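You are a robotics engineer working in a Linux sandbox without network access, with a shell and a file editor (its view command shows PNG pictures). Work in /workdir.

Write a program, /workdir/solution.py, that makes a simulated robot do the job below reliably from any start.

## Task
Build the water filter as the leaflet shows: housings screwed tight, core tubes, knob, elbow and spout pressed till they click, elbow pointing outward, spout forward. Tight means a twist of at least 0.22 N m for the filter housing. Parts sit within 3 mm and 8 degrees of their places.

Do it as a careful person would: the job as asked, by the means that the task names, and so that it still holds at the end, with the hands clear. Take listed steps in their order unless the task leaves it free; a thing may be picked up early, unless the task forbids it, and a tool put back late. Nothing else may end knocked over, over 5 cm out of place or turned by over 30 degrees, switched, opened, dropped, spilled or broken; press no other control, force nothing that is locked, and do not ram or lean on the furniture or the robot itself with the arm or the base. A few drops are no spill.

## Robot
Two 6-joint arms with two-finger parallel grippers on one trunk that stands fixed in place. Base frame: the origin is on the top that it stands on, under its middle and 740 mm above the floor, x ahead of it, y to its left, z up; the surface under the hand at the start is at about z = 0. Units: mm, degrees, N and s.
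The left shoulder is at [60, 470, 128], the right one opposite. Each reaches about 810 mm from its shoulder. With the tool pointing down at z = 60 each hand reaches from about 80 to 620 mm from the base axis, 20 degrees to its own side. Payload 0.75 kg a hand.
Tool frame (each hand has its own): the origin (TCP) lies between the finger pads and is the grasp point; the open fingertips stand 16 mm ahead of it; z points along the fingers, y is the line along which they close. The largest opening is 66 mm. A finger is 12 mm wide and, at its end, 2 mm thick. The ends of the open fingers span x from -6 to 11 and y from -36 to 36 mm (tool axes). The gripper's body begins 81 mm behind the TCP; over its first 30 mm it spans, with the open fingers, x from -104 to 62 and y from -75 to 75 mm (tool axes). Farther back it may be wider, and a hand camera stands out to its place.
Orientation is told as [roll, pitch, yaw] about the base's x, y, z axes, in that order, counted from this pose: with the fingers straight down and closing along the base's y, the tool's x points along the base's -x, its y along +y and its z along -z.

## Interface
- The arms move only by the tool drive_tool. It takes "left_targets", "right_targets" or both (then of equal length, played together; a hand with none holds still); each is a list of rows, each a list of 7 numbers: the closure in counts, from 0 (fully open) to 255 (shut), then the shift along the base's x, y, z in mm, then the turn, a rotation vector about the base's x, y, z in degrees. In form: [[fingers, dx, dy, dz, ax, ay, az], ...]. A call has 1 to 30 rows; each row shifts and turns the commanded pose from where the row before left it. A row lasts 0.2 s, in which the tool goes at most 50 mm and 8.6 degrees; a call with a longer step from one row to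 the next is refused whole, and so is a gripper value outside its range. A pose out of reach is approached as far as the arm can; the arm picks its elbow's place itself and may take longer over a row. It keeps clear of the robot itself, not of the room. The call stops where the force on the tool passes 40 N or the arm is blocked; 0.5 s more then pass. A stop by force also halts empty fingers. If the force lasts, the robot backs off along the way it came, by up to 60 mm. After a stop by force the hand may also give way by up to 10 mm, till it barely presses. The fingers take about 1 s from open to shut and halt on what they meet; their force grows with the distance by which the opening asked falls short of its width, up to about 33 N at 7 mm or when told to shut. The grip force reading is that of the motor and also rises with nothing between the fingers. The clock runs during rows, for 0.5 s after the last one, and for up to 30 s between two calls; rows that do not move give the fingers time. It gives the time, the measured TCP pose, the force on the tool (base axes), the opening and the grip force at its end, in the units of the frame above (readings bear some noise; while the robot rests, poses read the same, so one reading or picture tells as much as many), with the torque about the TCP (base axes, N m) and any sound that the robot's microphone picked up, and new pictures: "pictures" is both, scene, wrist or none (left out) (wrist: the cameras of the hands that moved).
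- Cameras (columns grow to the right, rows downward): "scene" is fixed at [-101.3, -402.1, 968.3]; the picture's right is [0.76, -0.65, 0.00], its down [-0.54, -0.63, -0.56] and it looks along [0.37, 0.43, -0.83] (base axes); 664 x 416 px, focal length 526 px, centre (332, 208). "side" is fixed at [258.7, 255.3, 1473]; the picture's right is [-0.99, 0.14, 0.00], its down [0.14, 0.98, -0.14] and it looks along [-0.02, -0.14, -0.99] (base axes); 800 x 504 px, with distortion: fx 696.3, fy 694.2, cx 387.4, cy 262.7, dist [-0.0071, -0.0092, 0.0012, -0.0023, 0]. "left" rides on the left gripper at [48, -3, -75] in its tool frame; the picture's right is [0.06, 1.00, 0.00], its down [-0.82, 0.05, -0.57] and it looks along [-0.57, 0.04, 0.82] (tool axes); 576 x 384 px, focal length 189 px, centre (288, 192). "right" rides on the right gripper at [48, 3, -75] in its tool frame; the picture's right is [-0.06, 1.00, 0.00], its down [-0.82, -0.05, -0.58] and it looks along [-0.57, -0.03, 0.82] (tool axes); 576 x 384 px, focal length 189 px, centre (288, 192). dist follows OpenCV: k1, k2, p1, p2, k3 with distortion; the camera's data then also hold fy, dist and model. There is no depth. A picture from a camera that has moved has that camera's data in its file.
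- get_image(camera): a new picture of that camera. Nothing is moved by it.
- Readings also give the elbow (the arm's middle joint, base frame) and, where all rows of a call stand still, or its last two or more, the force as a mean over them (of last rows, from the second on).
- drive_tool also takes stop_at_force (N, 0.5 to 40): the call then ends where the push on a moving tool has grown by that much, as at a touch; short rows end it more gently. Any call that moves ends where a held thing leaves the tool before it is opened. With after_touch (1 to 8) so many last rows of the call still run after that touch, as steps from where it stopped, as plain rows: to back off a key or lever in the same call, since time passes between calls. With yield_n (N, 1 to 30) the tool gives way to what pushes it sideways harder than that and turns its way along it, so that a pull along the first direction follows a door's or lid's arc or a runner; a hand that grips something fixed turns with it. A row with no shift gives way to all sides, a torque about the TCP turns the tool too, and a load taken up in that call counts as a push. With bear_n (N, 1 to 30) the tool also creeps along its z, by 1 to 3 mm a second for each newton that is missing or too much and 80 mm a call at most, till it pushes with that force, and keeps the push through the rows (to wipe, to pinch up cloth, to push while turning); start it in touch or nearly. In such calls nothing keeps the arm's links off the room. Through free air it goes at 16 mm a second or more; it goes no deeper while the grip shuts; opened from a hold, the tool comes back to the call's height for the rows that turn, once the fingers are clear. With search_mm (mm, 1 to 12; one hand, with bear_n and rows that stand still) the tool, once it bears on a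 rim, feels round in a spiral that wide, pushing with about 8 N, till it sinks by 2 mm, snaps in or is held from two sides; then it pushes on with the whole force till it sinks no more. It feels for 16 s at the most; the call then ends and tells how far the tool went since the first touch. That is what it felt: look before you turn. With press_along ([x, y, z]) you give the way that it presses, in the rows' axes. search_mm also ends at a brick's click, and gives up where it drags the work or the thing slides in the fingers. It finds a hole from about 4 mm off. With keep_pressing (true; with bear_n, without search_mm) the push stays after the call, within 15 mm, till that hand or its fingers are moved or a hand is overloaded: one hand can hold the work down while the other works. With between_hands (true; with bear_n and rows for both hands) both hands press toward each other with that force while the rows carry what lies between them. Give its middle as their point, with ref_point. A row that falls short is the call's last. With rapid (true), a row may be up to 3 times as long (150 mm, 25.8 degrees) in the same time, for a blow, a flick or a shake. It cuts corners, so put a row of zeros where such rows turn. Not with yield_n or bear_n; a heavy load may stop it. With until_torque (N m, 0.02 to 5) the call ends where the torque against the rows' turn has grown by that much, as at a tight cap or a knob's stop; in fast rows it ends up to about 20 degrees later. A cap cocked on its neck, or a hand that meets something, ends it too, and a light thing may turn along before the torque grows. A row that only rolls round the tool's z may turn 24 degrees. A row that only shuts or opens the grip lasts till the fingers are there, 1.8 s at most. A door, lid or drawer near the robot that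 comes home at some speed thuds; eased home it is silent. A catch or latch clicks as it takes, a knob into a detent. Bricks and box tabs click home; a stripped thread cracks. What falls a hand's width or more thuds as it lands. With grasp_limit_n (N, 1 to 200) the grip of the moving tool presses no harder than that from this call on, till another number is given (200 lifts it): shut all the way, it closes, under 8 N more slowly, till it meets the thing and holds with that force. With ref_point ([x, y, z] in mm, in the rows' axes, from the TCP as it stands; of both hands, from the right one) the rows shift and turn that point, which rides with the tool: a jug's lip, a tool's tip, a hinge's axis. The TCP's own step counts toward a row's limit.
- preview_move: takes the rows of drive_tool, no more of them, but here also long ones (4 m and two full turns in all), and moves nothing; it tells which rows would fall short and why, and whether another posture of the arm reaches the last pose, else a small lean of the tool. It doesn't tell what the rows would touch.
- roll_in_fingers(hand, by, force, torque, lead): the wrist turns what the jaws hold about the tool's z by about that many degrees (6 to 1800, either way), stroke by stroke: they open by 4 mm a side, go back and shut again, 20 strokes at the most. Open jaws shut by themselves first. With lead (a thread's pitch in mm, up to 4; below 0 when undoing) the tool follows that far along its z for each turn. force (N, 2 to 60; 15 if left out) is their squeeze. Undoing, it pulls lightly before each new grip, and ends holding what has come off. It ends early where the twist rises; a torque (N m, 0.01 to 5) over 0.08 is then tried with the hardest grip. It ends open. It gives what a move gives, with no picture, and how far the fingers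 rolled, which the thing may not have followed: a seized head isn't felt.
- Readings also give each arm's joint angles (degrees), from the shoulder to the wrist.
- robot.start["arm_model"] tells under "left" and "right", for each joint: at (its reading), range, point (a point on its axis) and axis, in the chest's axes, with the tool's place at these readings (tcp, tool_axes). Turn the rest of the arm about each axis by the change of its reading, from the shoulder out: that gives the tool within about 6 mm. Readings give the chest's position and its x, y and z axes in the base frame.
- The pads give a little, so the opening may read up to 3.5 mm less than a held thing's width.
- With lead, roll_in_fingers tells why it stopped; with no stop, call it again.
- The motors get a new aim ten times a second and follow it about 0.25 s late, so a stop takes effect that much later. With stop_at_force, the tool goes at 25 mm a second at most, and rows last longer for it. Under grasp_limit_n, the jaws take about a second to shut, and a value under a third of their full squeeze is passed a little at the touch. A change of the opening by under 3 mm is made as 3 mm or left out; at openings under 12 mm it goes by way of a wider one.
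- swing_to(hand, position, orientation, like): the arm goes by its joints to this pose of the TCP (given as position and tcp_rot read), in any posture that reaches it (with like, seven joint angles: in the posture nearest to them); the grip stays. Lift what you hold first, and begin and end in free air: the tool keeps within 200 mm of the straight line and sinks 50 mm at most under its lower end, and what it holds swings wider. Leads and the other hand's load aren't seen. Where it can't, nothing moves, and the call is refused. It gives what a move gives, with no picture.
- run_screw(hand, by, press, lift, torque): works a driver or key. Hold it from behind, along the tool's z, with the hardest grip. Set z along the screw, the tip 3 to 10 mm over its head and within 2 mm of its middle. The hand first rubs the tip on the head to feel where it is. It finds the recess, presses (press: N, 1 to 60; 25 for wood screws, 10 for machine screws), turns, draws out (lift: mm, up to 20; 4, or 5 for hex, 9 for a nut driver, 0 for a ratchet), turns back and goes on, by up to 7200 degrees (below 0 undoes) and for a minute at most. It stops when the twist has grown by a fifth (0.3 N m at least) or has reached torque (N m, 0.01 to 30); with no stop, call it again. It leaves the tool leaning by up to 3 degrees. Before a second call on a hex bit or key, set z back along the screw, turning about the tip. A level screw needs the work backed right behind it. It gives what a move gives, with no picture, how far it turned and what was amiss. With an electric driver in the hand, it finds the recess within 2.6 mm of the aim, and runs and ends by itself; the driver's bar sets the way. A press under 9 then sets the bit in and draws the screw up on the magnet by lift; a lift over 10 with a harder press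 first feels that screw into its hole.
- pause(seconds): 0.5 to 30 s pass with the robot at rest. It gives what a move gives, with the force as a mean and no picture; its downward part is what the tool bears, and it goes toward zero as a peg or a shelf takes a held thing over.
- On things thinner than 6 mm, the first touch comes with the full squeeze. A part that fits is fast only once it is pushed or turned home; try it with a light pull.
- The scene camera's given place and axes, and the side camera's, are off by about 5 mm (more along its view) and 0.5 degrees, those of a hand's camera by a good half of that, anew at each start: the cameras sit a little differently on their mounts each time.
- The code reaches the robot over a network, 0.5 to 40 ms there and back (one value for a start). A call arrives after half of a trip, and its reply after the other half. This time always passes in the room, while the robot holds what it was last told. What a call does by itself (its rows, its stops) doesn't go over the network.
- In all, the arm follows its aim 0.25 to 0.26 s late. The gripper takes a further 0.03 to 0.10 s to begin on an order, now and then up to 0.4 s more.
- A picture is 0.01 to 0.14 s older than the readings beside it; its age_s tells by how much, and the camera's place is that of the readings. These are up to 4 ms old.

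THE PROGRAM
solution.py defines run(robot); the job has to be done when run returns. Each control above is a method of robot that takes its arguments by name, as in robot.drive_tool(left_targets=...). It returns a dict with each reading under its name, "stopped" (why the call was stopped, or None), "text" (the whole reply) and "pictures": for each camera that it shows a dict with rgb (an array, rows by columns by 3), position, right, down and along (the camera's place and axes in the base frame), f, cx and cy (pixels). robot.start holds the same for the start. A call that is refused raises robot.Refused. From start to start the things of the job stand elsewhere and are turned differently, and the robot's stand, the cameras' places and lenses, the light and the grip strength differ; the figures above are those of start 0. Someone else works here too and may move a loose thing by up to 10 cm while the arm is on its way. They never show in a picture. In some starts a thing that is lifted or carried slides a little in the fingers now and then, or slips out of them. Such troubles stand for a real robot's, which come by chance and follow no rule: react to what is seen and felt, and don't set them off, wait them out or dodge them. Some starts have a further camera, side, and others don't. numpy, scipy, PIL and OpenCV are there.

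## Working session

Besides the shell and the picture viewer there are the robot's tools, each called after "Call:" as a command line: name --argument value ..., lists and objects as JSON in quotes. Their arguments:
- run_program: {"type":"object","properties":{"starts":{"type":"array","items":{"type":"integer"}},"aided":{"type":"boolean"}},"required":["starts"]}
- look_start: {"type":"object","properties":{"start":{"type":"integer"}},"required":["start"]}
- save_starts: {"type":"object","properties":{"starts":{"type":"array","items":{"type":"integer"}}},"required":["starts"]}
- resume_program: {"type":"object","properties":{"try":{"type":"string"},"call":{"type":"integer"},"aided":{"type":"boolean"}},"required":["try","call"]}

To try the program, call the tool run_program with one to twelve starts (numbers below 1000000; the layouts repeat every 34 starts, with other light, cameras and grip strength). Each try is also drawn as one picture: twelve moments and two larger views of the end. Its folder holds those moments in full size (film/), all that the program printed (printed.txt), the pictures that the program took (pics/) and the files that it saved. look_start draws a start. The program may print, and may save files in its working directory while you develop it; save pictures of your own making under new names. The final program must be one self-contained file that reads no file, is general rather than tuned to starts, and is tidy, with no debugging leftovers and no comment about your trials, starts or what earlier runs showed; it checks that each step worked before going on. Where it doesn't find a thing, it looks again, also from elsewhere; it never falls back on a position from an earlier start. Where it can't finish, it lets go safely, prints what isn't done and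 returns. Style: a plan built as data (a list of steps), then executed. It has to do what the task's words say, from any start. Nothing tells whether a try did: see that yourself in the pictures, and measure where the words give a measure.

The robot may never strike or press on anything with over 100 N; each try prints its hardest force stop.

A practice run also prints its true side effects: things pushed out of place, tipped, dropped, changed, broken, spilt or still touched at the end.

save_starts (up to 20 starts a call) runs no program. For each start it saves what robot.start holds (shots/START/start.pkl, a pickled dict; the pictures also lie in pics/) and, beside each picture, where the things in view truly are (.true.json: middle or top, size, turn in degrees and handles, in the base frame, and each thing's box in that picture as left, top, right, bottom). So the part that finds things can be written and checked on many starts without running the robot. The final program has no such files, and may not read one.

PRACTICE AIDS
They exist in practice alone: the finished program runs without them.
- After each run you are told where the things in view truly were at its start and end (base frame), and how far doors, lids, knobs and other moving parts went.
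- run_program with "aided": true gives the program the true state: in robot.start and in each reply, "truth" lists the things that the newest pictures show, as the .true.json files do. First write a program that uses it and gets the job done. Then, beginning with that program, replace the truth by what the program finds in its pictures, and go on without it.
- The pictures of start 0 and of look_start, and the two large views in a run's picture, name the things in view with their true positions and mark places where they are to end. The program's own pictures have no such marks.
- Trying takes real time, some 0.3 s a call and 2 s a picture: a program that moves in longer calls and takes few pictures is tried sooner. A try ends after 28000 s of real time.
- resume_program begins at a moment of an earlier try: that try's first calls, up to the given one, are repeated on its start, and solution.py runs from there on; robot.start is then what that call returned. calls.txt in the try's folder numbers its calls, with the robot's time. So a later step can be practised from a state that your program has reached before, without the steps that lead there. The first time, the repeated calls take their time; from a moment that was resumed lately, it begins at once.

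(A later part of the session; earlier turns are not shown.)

```bash
cd /workdir; ls; ls src runs; wc -l src/*.py; cat src/kin.py src/shapes.py
```

```text
V0.pkl
V1.pkl
VS.pkl
an1.py
an2.py
base0.py
base1.py
cal0.pkl
cal0.py
cal1.py
e1.py
e2.py
e3.py
e4.py
e5.py
fing0.py
fing1.py
fing2.py
m10.py
m11.py
m12.py
m13.py
m14.py
m15.py
m16.py
m17.py
m3.py
m4.py
m5.py
m6.py
m7.py
m8.py
m9.py
meas0.py
meas1.py
meas2.py
mont.py
old
pics
runs
shots
solution.py
src
start0
truth.py
v
runs:
003_start0
004_start0
004_start1
005_start24
006_start0
006_start24
006_start26
006_start9
007_start24
008_start0
008_start24
008_start9

src:
arm.py
dev.py
dv.py
kin.py
parts.py
plan.py
shapes.py
view.py
  192 src/arm.py
   39 src/dev.py
   51 src/dv.py
  137 src/kin.py
  117 src/parts.py
  154 src/plan.py
  163 src/shapes.py
  165 src/view.py
 1018 total
import copy
import itertools
from dataclasses import dataclass, field

import cv2
import numpy as np
from scipy.spatial.transform import Rotation

# ---------------------------------------------------------------- geometry (mm and degrees)

HANDS = ("left", "right")
EX, EY, EZ = np.eye(3)
TOOL_DOWN = np.diag([-1.0, 1.0, -1.0])


def unit(v):
    v = np.asarray(v, float)
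    return v / max(np.linalg.norm(v), 1e-12)


def rot(vector):
    """Rotation matrix of a rotation vector in radians."""
    x, y, z = vector
    angle = np.sqrt(x * x + y * y + z * z)
    if angle < 1e-12:
        return np.eye(3)
    k = np.array([[0, -z, y], [z, 0, -x], [-y, x, 0]]) / angle
    return np.eye(3) + np.sin(angle) * k + (1 - np.cos(angle)) * (k @ k)


def turn(axis, degrees):
    return rot(unit(axis) * np.radians(degrees))


def rotvec(matrix):
    return Rotation.from_matrix(matrix).as_rotvec()


def pose(R=np.eye(3), p=(0, 0, 0)):
    T = np.eye(4)
    T[:3, :3], T[:3, 3] = R, p
    return T


def at(x, y, z=0.0):
    return pose(p=(x, y, z))


def spun(degrees):
    return pose(turn(EZ, degrees))


def inv(T):
    return pose(T[:3, :3].T, -T[:3, :3].T @ T[:3, 3])


def apply(T, points):
    return np.asarray(points, float) @ T[:3, :3].T + T[:3, 3]


def wrap(degrees):
    return (degrees + 180.0) % 360.0 - 180.0


def angle(a, b):
    return np.degrees(np.arccos(np.clip(unit(a) @ unit(b), -1, 1)))


def heading(v):
    return np.degrees(np.arctan2(v[1], v[0]))


def nudged(T, x, about=(0, 0, 0)):
    """T shifted by x[:3] and turned by x[3:] (base axes) about one of its own points."""
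    R, point = rot(np.radians(x[3:])), apply(T, about)
    return pose(R @ T[:3, :3], R @ (T[:3, 3] - point) + point + x[:3])


def difference(A, B, about=(0, 0, 0)):
    """The nudge that takes B to A."""
    return np.r_[apply(A, about) - apply(B, about), np.degrees(rotvec(A[:3, :3] @ B[:3, :3].T))]


def hand_pose(p, azimuth=0.0, tilt=0.0, spin=0.0):
    """A tool pose: fingers down, then leant by tilt so that they point toward the azimuth."""
    return pose(turn(EZ, azimuth) @ turn(EY, -tilt) @ TOOL_DOWN @ turn(EZ, spin), p)


class Kinematics:
    """Closed-form model of one arm. Joint angles are in degrees, with the right arm's signs."""

    def __init__(self, start, hand):
        model = start["arm_model"][hand]
        points = np.array(model["point"], float)
        self.sign = np.array([1, 1, 1, 1, 1, 1.0]) if hand == "right" else np.array([-1, 1, 1, -1, 1, -1.0])
        self.shoulder = points[1] + np.round(start["chest position"])
        self.upper = np.linalg.norm(points[3] - points[1])
        self.fore = np.linalg.norm(points[5] - points[3])
        self.hand = np.linalg.norm(np.array(model["tcp"]) - points[5])
        up, angles = points[3] - points[1], model["at"]
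        self.crank = np.degrees(np.arctan2(up @ turn(EZ, angles[0] * self.sign[0]) @ EX, up[2])) - angles[1]
        self.limits = np.sort(np.delete(np.array(model["range"], float), 2, 0) * self.sign[:, None], axis=1)

    def chain(self, q):
        """Tool pose, and a point on each joint's axis with that axis."""
        yaw = turn(EZ, q[0])
        elbow = self.shoulder + yaw @ turn(EY, q[1] + self.crank) @ EZ * self.upper
        fore = yaw @ turn(EY, q[1] + q[2]) @ turn(EZ, q[3])
        wrist = elbow + fore[:, 2] * self.fore
        R = fore @ turn(EY, q[4]) @ turn(EZ, q[5])
        points = np.array([self.shoulder, self.shoulder, elbow, wrist, wrist, wrist])
        axes = np.array([EZ, yaw[:, 1], yaw[:, 1], fore[:, 2], fore[:, 1], R[:, 2]])
        return pose(R, wrist + R[:, 2] * self.hand), points, axes

    def forward(self, q):
        return self.chain(q)[0]

    def jacobian(self, q):
        """Tool motion (mm and radians) for each radian of each joint."""
        T, points, axes = self.chain(q)
        return np.vstack([np.cross(axes, T[:3, 3] - points).T, axes.T])

    def inverse(self, T):
        """Elbow-up joint angles for one or many tool poses; beyond the arm's length, those of a straight arm."""
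        R = T[..., :3, :3]
        d = T[..., :3, 3] - R[..., 2] * self.hand - self.shoulder
        c = np.clip((np.sum(d * d, -1) - self.upper ** 2 - self.fore ** 2) / (2 * self.upper * self.fore), -1, 1)
        bend, yaw = np.arccos(c), np.arctan2(d[..., 1], d[..., 0])
        lean = np.arctan2(np.hypot(d[..., 0], d[..., 1]), d[..., 2])
        lean = lean - np.arctan2(self.fore * np.sin(bend), self.upper + self.fore * c)
        pitch = lean + bend
        z = np.stack([np.sin(pitch) * np.cos(yaw), np.sin(pitch) * np.sin(yaw), np.cos(pitch)], -1)
        y = np.stack([-np.sin(yaw), np.cos(yaw), 0 * yaw], -1)
        W = np.stack([np.cross(y, z), y, z], -2) @ R
        q = np.stack([yaw, lean, bend, np.arctan2(W[..., 1, 2], W[..., 0, 2]), np.arccos(np.clip(W[..., 2, 2], -1, 1)),
                      np.arctan2(W[..., 2, 1], -W[..., 2, 0])], -1)
        return np.degrees(q) + self.crank * np.array([0, -1, 1, 0, 0, 0])


# ---------------------------------------------------------------- solids and bodies

class Tube:
    """A cylinder along its frame's z, hollow if bore > 0. Colours are relative to the table's."""

    def __init__(self, radius, z0, z1, colour, bore=0.0, frame=np.eye(4), inside=None, side=None, edges=True):
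        self.radius, self.z0, self.z1, self.bore, self.frame, self.edges = radius, z0, z1, bore, frame, edges
        self.colour = np.array(colour, float)
        self.side = self.colour if side is None else np.array(side, float)
        self.inside = 0.3 * self.colour if inside is None else np.array(inside, float)
        self.centre = apply(frame, (0, 0, (z0 + z1) / 2))
        self.reach = np.hypot(radius, (z1 - z0) / 2)
        self.back = inv(frame)

    def cast(self, o, d):
        """Distance, colour and normal where each ray first meets the solid."""
        n = len(d)
        best, colour, normal = np.full(n, np.inf), np.zeros((n, 3)), np.zeros((n, 3))
        a = d[:, 0] ** 2 + d[:, 1] ** 2 + 1e-12
        b = o[0] * d[:, 0] + o[1] * d[:, 1]
        for r, way, tint in ((self.radius, -1, self.side), (self.bore, 1, self.inside)):
            if r > 0:
                root = b * b - a * (o[0] ** 2 + o[1] ** 2 - r * r)
                t = (-b + way * np.sqrt(np.maximum(root, 0))) / a
                z = o[2] + t * d[:, 2]
                hit = (root > 0) & (t > 0) & (z >= self.z0) & (z <= self.z1) & (t < best)
                best[hit], colour[hit] = t[hit], tint
                normal[hit, :2] = -way * (o[:2] + t[hit, None] * d[hit, :2]) / r
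        if not self.z0 <= o[2] <= self.z1:
            z, up = (self.z1, 1) if o[2] > self.z1 else (self.z0, -1)
            t = (z - o[2]) / np.where(np.abs(d[:, 2]) < 1e-9, 1e-9, d[:, 2])
            r = np.hypot(o[0] + t * d[:, 0], o[1] + t * d[:, 1])
            hit = (t > 0) & (r <= self.radius) & (r >= self.bore) & (t < best)
            best[hit], colour[hit], normal[hit] = t[hit], self.colour, (0, 0, up)
        return best, colour, normal

    def outline(self, eye, step):
        """Points on the solid's possible edges as seen from eye, with the edges' directions."""
        points, ways = [], []
        for r in (self.radius, self.bore):
            if r > 0:
                a = np.linspace(0, 2 * np.pi, int(np.clip(2 * np.pi * r / step, 10, 90)), endpoint=False)
                for z in (self.z0, self.z1):
                    points.append(np.c_[r * np.cos(a), r * np.sin(a), np.full(len(a), z)])
                    ways.append(np.c_[-np.sin(a), np.cos(a), 0 * a])
        far, count = np.hypot(eye[0], eye[1]), int(np.clip((self.z1 - self.z0) / step, 0, 50))
        if far > self.radius and count:
            z = self.z0 + (np.arange(count) + 0.5) / count * (self.z1 - self.z0)
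            for way in (-1, 1):
                a = np.arctan2(eye[1], eye[0]) + way * np.arccos(self.radius / far)
                points.append(np.c_[np.full(count, self.radius * np.cos(a)), np.full(count, self.radius * np.sin(a)), z])
                ways.append(np.tile(EZ, (count, 1)))
        return np.vstack(points), np.vstack(ways)

    def gap(self, p):
        """Distance of points from the solid, taken as filled; below zero inside."""
        out = np.c_[np.hypot(p[:, 0], p[:, 1]) - self.radius, np.maximum(self.z0 - p[:, 2], p[:, 2] - self.z1)]
        return np.linalg.norm(np.maximum(out, 0), axis=1) + np.minimum(out.max(1), 0)


class Box:
    """A block between two corners of its frame."""

    def __init__(self, low, high, colour, frame=np.eye(4), edges=True):
        self.low, self.high, self.colour = np.array(low, float), np.array(high, float), np.array(colour, float)
        self.frame, self.back, self.edges = frame, inv(frame), edges
        self.centre = apply(frame, (self.low + self.high) / 2)
        self.reach = np.linalg.norm(self.high - self.low) / 2

    def cast(self, o, d):
        d = np.where(np.abs(d) < 1e-9, 1e-9, d)
        a, b = (self.low - o) / d, (self.high - o) / d
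        near = np.minimum(a, b)
        t, face = near.max(1), near.argmax(1)
        t = np.where((t > 0) & (t <= np.maximum(a, b).min(1)), t, np.inf)
        return t, np.tile(self.colour, (len(d), 1)), -np.eye(3)[face] * np.sign(d)

    def outline(self, eye, step):
        points, ways = [], []
        for axis in range(3):
            count = int(min((self.high[axis] - self.low[axis]) / step, 60))
            for first in (self.low, self.high):
                for second in (self.low, self.high):
                    p = np.tile(first, (count, 1))
                    p[:, axis - 1] = second[axis - 1]
                    p[:, axis] = np.linspace(self.low[axis], self.high[axis], 2 * count + 1)[1::2]
                    points.append(p)
                    ways.append(np.tile(np.eye(3)[axis], (count, 1)))
        return np.vstack(points), np.vstack(ways)

    def gap(self, p):
        out = np.maximum(self.low - p, p - self.high)
        return np.linalg.norm(np.maximum(out, 0), axis=1) + np.minimum(out.max(1), 0)


def rod(a, b, radius, colour):
    """A solid cylinder from a to b."""
    z = unit(np.subtract(b, a))
    x = unit(np.cross(EY if abs(z[1]) < 0.9 else EX, z))
    return Tube(radius, 0, np.linalg.norm(np.subtract(b, a)), colour, frame=pose(np.c_[x, np.cross(z, x), z], a))


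class Body:
    """A rigid thing made of solids, with its pose T in the robot's base frame."""

    def __init__(self, name, solids, T=None):
        self.name, self.solids, self.T = name, solids, T
        self.centre = np.mean([s.centre for s in solids], axis=0)
        self.reach = max(np.linalg.norm(s.centre - self.centre) + s.reach for s in solids)

    def moved(self, T):
        other = copy.copy(self)
        other.T = T
        return other

    def outline(self, eye, step):
        """Edge points and directions in the body's frame, and the solid that each belongs to."""
        eye = apply(inv(self.T), eye)
        points, ways, owner = [], [], []
        for index, solid in enumerate(self.solids):
            if solid.edges:
                near = apply(solid.back, eye)
                p, w = solid.outline(near, step * max(np.linalg.norm(eye - solid.centre), 40))
                points.append(apply(solid.frame, p))
                ways.append(w @ solid.frame[:3, :3].T)
                owner.append(np.full(len(p), index))
        return np.vstack(points), np.vstack(ways), np.concatenate(owner)

    def gap(self, points, within=1e4):
        """Distance of points from the body; it is exact only where it is less than within."""
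        local, least = apply(inv(self.T), points), np.full(len(points), 1e4)
        for solid in self.solids:
            away = local - solid.centre
            near = np.flatnonzero(np.einsum("ij,ij->i", away, away) < (solid.reach + within) ** 2)
            if len(near):
                least[near] = np.minimum(least[near], solid.gap(apply(solid.back, local[near])))
        return least


def cast(bodies, eye, rays):
    """Distance, shaded colour and index of the body that each ray meets first; -1 is the table."""
    depth = np.where(rays[:, 2] < -1e-3, eye[2] / np.maximum(-rays[:, 2], 1e-3), 1e5)
    colour, who = np.ones((len(rays), 3)), np.full(len(rays), -1)

    def grazing(centre, reach, among):
        to = centre - eye
        along = rays[among] @ to
        return among[(to @ to - along ** 2 < reach ** 2) & (along > -reach)]

    for index, body in enumerate(bodies):
        near = grazing(apply(body.T, body.centre), body.reach, np.arange(len(rays)))
        for solid in body.solids if len(near) else ():
            some = grazing(apply(body.T, solid.centre), solid.reach, near)
            if len(some):
                F = body.T @ solid.frame
                t, tint, normal = solid.cast((eye - F[:3, 3]) @ F[:3, :3], rays[some] @ F[:3, :3])
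                hit = np.isfinite(t) & ((t < depth[some]) | (who[some] < 0))
                some = some[hit]
                depth[some], who[some] = t[hit], index
                colour[some] = tint[hit] * (0.64 + 0.36 * np.clip(normal[hit] @ F[2, :3], -0.4, 1))[:, None]
    return depth, colour, who
```

```bash
cd /workdir; cat src/parts.py src/view.py
```

```text
# ---------------------------------------------------------------- the filter's parts

WHITE, GREY, BLACK, CHROME = (1.4, 1.35, 1.3), (0.8, 0.8, 0.85), (0.26, 0.28, 0.3), (1.1, 1.1, 1.12)
BLUE, GREEN, RED, YELLOW = (0.32, 0.55, 1.05), (0.42, 0.9, 0.55), (1.15, 0.37, 0.34), (1.2, 0.92, 0.28)
ORANGE, WOOD, GLASS = (1.3, 0.54, 0.28), (1.05, 0.8, 0.55), (0.68, 0.8, 0.88)

BASE_TOP, BOSS_TOP, PORT_TOP, PIN_TOP, TUBE_TOP = 29.0, 44.9, 58.0, 39.5, 137.0
BOSSES = {"sediment": (-85.0, 18.3), "carbon": (0.0, 18.3), "mineral": (85.0, 18.3)}
INLET, OUTLET, PIN = (-142.8, 18.3), (142.8, 18.3), (-142.6, -37.7)
RACK_TOP, RACK_PEG = 8.0, (45.0, 105.0)
RACK_RINGS = [(-42.4, y, 16.0) for y in (-95.0, 0.0, 95.0)]
RACK_TUBES = [(45.0, y, RACK_TOP) for y in (-110.0, -55.0, 0.0)]


def base_solids():
    solids = [Box((-163.6, -61.4, 3), (163.6, 61.4, BASE_TOP), WHITE)]
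    for x, y in BOSSES.values():
        solids += [Tube(23.25, BASE_TOP, BOSS_TOP, WHITE, 19.45, at(x, y), inside=(0.5,) * 3, side=(1.8, 1.75, 1.7)),
                   Tube(11.1, BASE_TOP, BOSS_TOP, GREY, 5.3, at(x, y), side=(0.45,) * 3),
                   Tube(19.45, BASE_TOP, BASE_TOP + 0.2, BLACK, 0, at(x, y), edges=False)]
    for x, y in (INLET, OUTLET):
        solids += [Tube(13.3, BASE_TOP, PORT_TOP, GREY, 8.4, at(x, y)),
                   Tube(8.4, BASE_TOP, BASE_TOP + 0.2, BLACK, 0, at(x, y), edges=False)]
    for x, colour in ((0.0, BLACK), (85.0, GREEN)):
        solids.append(Box((x - 31.8, -49.6, BASE_TOP), (x + 31.8, -27.8, BASE_TOP + 0.1), colour))
    return solids + [Tube(3, BASE_TOP, PIN_TOP, GREY, 0, at(*PIN), edges=False)]


def rack_solids():
    solids = [Box((-80.3, -139.8, 0), (80.3, 139.8, RACK_TOP), WOOD),
              Tube(12.7, RACK_TOP, 17, WOOD, 0, at(*RACK_PEG))]
    for x, y, z in RACK_RINGS:
        solids += [Box((x - 33, y + d - 3, RACK_TOP), (x + 33, y + d + 3, z), WOOD) for d in (-12, 12)]
    return solids + [Tube(11.8, RACK_TOP, 26, WOOD, 6.4, at(x, y)) for x, y, _ in RACK_TUBES]


def leaflet_solids():
    return [Box((0, -215, -4), (305, 215, 0), WHITE, pose(turn(EY, -58), (0, 0, 5))),
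            Box((10, -215, 0), (170, 215, 4), WHITE, edges=False)]


def cartridge_solids(colour):
    return [Tube(18.3, 0, 70, colour, 5.8)] + [Tube(18.5, z, z + 3.5, GREY, 18.3) for z in (2.5, 64)]


def spout_solids():
    bends = [(0, 0, 18), (0, 0, 98), (4.5, 0, 109), (14, 0, 116), (36.5, 0, 117), (48.5, 0, 107), (50, 0, 96)]
    return [Tube(16.9, 0, 18, CHROME)] + [rod(a, b, 4.7, CHROME) for a, b in zip(bends, bends[1:])]


def lying(length, radius):
    return pose(turn(EY, 90), (-length / 2, 0, radius))


def upturned(length):
    return pose(turn(EX, 180), (0, 0, length))


def spout_lying(side):
    return pose(turn(EY, 97) @ turn(EZ, 90 * side), (-55, 0, 18.5))


@dataclass
class Grip:
    """A pinch across a part's axis. Tilts are those of the fingers from that axis; depth is how far the tips overlap."""
    height: float
    width: float
    depth: float
    tilts: tuple
    cost: float = 0.0


@dataclass
class Kind:
    """A sort of part: its shape about its own z, how it may rest on a top, and how it is held."""
    name: str
    solids: list
    colour: tuple
    rests: list
    grips: list
    round: bool = True
    squeeze: float = 200.0
    grasps: object = field(default=None, repr=False)


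UPRIGHT = np.eye(4)
STEEP, SLANT, ACROSS = (0, 10, 20, 30, 40, 50), (30, 45, 60, 75), (45, 60, 75, 90)

KINDS = {kind.name: kind for kind in [
    Kind("ring", [Tube(29, 0, 5, ORANGE, 23.8)], ORANGE, [UPRIGHT],
         [Grip(2.5, 58, 5, STEEP[:4]), Grip(3.5, 58, 2, STEEP[:2], 3)], squeeze=5),
    Kind("tube", [Tube(4.9, 0, 108, GREY)], GREY, [lying(108, 5)],
         [Grip(95, 10, 14, STEEP), Grip(90, 10, 3, ACROSS, 3)]),
    *[Kind(name + " cartridge", cartridge_solids(colour), colour, [UPRIGHT, lying(70, 18.5)],
           [Grip(57, 37, 13, STEEP), Grip(50, 37, 10, ACROSS, 3)])
      for name, colour in (("white", WHITE), ("black", BLACK), ("green", GREEN))],
    Kind("disc", [Tube(21, 0, 3.6, BLUE, 5.4), Tube(11, 3.6, 16, BLUE, 5.4)], BLUE, [UPRIGHT],
         [Grip(11, 22, 5, STEEP), Grip(12, 22, 4, STEEP, 0.5)]),
    Kind("housing", [Tube(28.2, 0, 16, WHITE, 24), Tube(26.1, 16, 108, GLASS), Tube(28.2, 108, 116, WHITE)], GLASS,
         [lying(116, 28.5), UPRIGHT], [Grip(111, 57, 14, STEEP[:4]), Grip(72, 52.4, 12, SLANT + (90,), 1)]),
    *[Kind(name, [Tube(7.8, 0, 17.5, colour)], colour, [UPRIGHT, lying(18, 8)],
           [Grip(13, 16, 5, STEEP), Grip(14, 16, 3.5, STEEP, 0.5), Grip(13, 16, 3, ACROSS, 3)])
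      for name, colour in (("strainer", YELLOW), ("valve", RED))],
    Kind("knob", [Tube(13.1, 0, 15.5, BLACK)], BLACK, [UPRIGHT], [Grip(10, 26, 6, STEEP), Grip(11, 26, 4.5, STEEP, 0.5)]),
    Kind("elbow", [Tube(17.4, 0, 12.5, WHITE), Tube(10.7, 12.5, 25.2, WHITE), rod((0, 0, 19.6), (33, 0, 19.6), 3.4, WHITE)],
         WHITE, [UPRIGHT], [Grip(8, 35, 5, STEEP), Grip(9, 35, 3.5, STEEP, 0.5)], round=False),
    Kind("spout", spout_solids(), CHROME, [spout_lying(1), spout_lying(-1), UPRIGHT],
         [Grip(92, 9.5, 12, STEEP[:4]), Grip(60, 9.5, 6, ACROSS, 2)], round=False),
]}


class Part(Body):
    def __init__(self, kind, T=None):
        super().__init__(kind.name, kind.solids, T)
        self.kind, self.seated = kind, False


# ---------------------------------------------------------------- pictures and edge fitting

def camera_pose(picture):
    axes = np.array([picture["right"], picture["down"], picture["along"]], float).T
    return pose(Rotation.from_matrix(axes).as_matrix(), picture["position"])


class View:
    """A picture without distortion, scaled so that the table is (1, 1, 1), with its camera's pose T."""

    def __init__(self, picture, T=None, white=(1.0, 1.0, 1.0)):
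        self.f, self.middle = float(picture["f"]), np.array([picture["cx"], picture["cy"]], float) - 0.5
        self.T = camera_pose(picture) if T is None else T
        rgb = np.ascontiguousarray(picture["rgb"])
        if picture.get("dist") is not None:
            lens = np.array([[self.f, 0, self.middle[0]], [0, picture.get("fy", self.f), self.middle[1]], [0, 0, 1]])
            square = lens.copy()
            square[1, 1] = self.f
            rgb = cv2.undistort(rgb, lens, np.array(picture["dist"], float), None, square)
        self.image = cv2.GaussianBlur(rgb.astype(np.float32), (0, 0), 0.6) / np.array(white, np.float32)
        self.usable = np.zeros(rgb.shape[:2], np.uint8)
        self.usable[2:-2, 2:-2] = 1

    @property
    def eye(self):
        return self.T[:3, 3]

    def pixels(self, local):
        return self.middle + self.f * local[..., :2] / np.maximum(local[..., 2:], 1.0)

    def project(self, points):
        return self.pixels((np.asarray(points, float) - self.eye) @ self.T[:3, :3])

    def rays(self, pixels):
        d = np.c_[(pixels - self.middle) / self.f, np.ones(len(pixels))] @ self.T[:3, :3].T
        return d / np.linalg.norm(d, axis=1, keepdims=True)

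    def on_plane(self, pixels, z):
        d = self.rays(np.atleast_2d(np.asarray(pixels, float)))
        return self.eye + d * ((z - self.eye[2]) / np.minimum(d[:, 2:], -1e-3))

    def sees(self, pixels):
        h, w = self.usable.shape
        u, v = np.rint(np.clip(pixels[..., 0], 0, w - 1)), np.rint(np.clip(pixels[..., 1], 0, h - 1))
        return self.usable[v.astype(int), u.astype(int)] > 0

    def colours(self, pixels):
        flat = np.clip(pixels.reshape(-1, 2), -5, 5000).astype(np.float32)
        grid = np.zeros((-(-max(len(flat), 1) // 1024) * 1024, 2), np.float32)
        grid[:len(flat)] = flat
        out = cv2.remap(self.image, grid.reshape(-1, 1024, 2), None, cv2.INTER_LINEAR, borderMode=cv2.BORDER_REPLICATE)
        return out.reshape(-1, 3)[:len(flat)].reshape(*pixels.shape[:-1], 3)


class Edges:
    """The edges of one body that a view should show, with the change of colour expected across each."""

    def __init__(self, view, body, others=(), spacing=2.5):
        self.view, self.body = view, body
        points, ways, owner = body.outline(view.eye, spacing / view.f)
        world = apply(body.T, points)
        pixels = view.project(world)
        along = view.project(world + 0.2 * ways @ body.T[:3, :3].T) - pixels
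        keep = view.sees(pixels) & ((world - view.eye) @ view.T[:3, 2] > 15) & (np.abs(along).sum(1) > 1e-4)
        points, owner, world, pixels, along = points[keep], owner[keep], world[keep], pixels[keep], along[keep]
        normal = np.c_[-along[:, 1], along[:, 0]] / np.linalg.norm(along, axis=1, keepdims=True)
        n, scene = len(points), [body, *others]
        offsets = np.array([-0.1, 0.1, -1.3, 1.3])[:, None, None]
        depth, colour, who = cast(scene, view.eye, view.rays((pixels + offsets * normal).reshape(-1, 2)))
        depth, colour, who = depth.reshape(4, n), colour.reshape(4, n, 3), who.reshape(4, n)
        far = np.linalg.norm(world - view.eye, axis=1)
        radius = np.array([getattr(s, "radius", 0.0) for s in body.solids])[owner]
        slack = 1.0 + 0.004 * far + 1.3 * np.sqrt(0.2 * radius * far / view.f)
        mine = ((np.abs(depth[:2] - far) < slack) & (who[:2] == 0)).any(0) & (depth[:2].min(0) > far - slack)
        fine, change = colour[1] - colour[0], colour[3] - colour[2]
        size = np.linalg.norm(change, axis=1)
        plain = (size > 0.17) & (np.sum(fine * change, axis=1) > 0.4 * size ** 2)
        rim = (who[0] != who[1]) | (np.abs(depth[0] - depth[1]) > 2 * slack + 2)
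        shiny = np.array([np.array_equal(s.colour, CHROME) for s in body.solids])[owner]
        vague = rim & (shiny | ((size < 0.4) & (np.ptp(change, axis=1) < 0.12) & (colour[2].min(1) > 0.6)))
        size[vague], change[vague] = 0.25, 0.25 / np.sqrt(3)
        normal[vague & (depth[1] < depth[0])] *= -1
        keep = mine & (vague | (plain & ~shiny))
        self.points, self.normal, self.owner, self.size = points[keep], normal[keep], owner[keep], size[keep]
        self.change, self.unknown = change[keep] / size[keep, None], vague[keep]
        self.found, self.weight = pixels[keep], np.zeros(keep.sum())

    def __len__(self):
        return len(self.points)

    def strength(self, pixels):
        """How well the picture shows the expected step at these pixels (edges on the last axis but one)."""
        beyond = self.view.colours(pixels + self.normal)
        step = beyond - self.view.colours(pixels - self.normal)
        signed = np.sum(step * self.change, axis=-1)
        signed -= 0.5 * np.linalg.norm(step - signed[..., None] * self.change, axis=-1)
        if self.unknown.any():
            some = self.unknown
            outside = pixels[..., some, None, :] + self.normal[some, None] * np.array([[2.2], [3.6]])
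            rough = np.linalg.norm(self.view.colours(outside) - beyond[..., some, None, :], axis=-1).max(-1)
            signed[..., some] = np.linalg.norm(step[..., some, :], axis=-1) - 0.02 - rough
        return signed / (0.1 + 0.3 * self.size) * self.view.sees(pixels)

    def support(self, poses):
        """Share of the edges that the picture shows, for each of several poses of the body."""
        if not len(self):
            return np.zeros(len(poses))
        poses = inv(self.view.T) @ np.asarray(poses)
        local = self.points @ poses[:, :3, :3].transpose(0, 2, 1) + poses[:, None, :3, 3]
        return np.clip(self.strength(self.view.pixels(local)), -0.3, 1).mean(1)

    def match(self, T, width):
        """Look across each edge for its place in the picture, with the body at T."""
        if not len(self):
            return
        pixels = self.view.project(apply(T, self.points))
        shifts = np.arange(-width - 0.5, width + 0.75, 0.5)
        profile = self.strength(pixels + shifts[:, None, None] * self.normal)
        peak = (profile[1:-1] >= profile[:-2]) & (profile[1:-1] > profile[2:])
        worth = np.minimum(profile[1:-1], 2.0) * peak * np.exp(-0.5 * (shifts[1:-1, None] / width) ** 2)
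        k, i = worth.argmax(0) + 1, np.arange(len(self))
        a, b, c = profile[k - 1, i], profile[k, i], profile[k + 1, i]
        shift = shifts[k] + 0.25 * np.clip((a - c) / np.minimum(a - 2 * b + c, -1e-6), -1, 1)
        self.found = pixels + shift[:, None] * self.normal
        self.weight = np.clip((b - 0.15) / 0.6, 0, 1) * (worth.max(0) > 0)

    def misses(self, T, camera=None):
        """Pixel distance of each matched edge from the model's, with the body at T."""
        relative = inv(self.view.T if camera is None else camera) @ T
        return np.sum((self.view.pixels(apply(relative, self.points)) - self.found) * self.normal, axis=1)

    def agreement(self, T):
        return float(np.sum(np.minimum(2 * self.weight, 1) * (np.abs(self.misses(T)) < 1.0)))


def solve(misses, weights, x, prior, scale, rounds=3):
    """Robust Gauss-Newton: make misses(x) small, with x known to within prior of zero."""
    x, known = np.array(x, float), np.diag(1.0 / np.asarray(prior, float) ** 2)
    steps = np.diag(np.minimum(np.asarray(prior, float), 1.0) * 1e-3)
    r = misses(x)
    J = np.array([(misses(x + s) - r) / s.sum() for s in steps]).T
    for _ in range(rounds):
        w = weights / (1 + (r / scale) ** 2) ** 2
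        information = (J.T * w) @ J + known
        change = -np.linalg.solve(information, J.T @ (w * r) + known @ x)
        x, r = x + change, r + J @ change
    return x, information


def fit(views, body, others, prior, begin=None, widths=(4, 2.5, 1.5, 1.5), place=None):
    """Refine a body's pose on the edges in the views. Returns the pose, and the count of edges that agree and in all."""
    place = place or (lambda x: nudged(body.T, x, body.centre))
    x = np.zeros(len(prior)) if begin is None else begin
    for turn_index, width in enumerate(widths):
        if turn_index != len(widths) - 1:
            sets = [e for e in (Edges(v, body.moved(place(x)), others) for v in views) if len(e)]
        if not sets:
            return body.T, 0.0, 0
        for edges in sets:
            edges.match(place(x), width)
        x, _ = solve(lambda y: np.concatenate([e.misses(place(y)) for e in sets]),
                     np.concatenate([e.weight for e in sets]), x, prior, 0.6 * width, 4)
    return place(x), sum(e.agreement(place(x)) for e in sets), sum(len(e) for e in sets)
```

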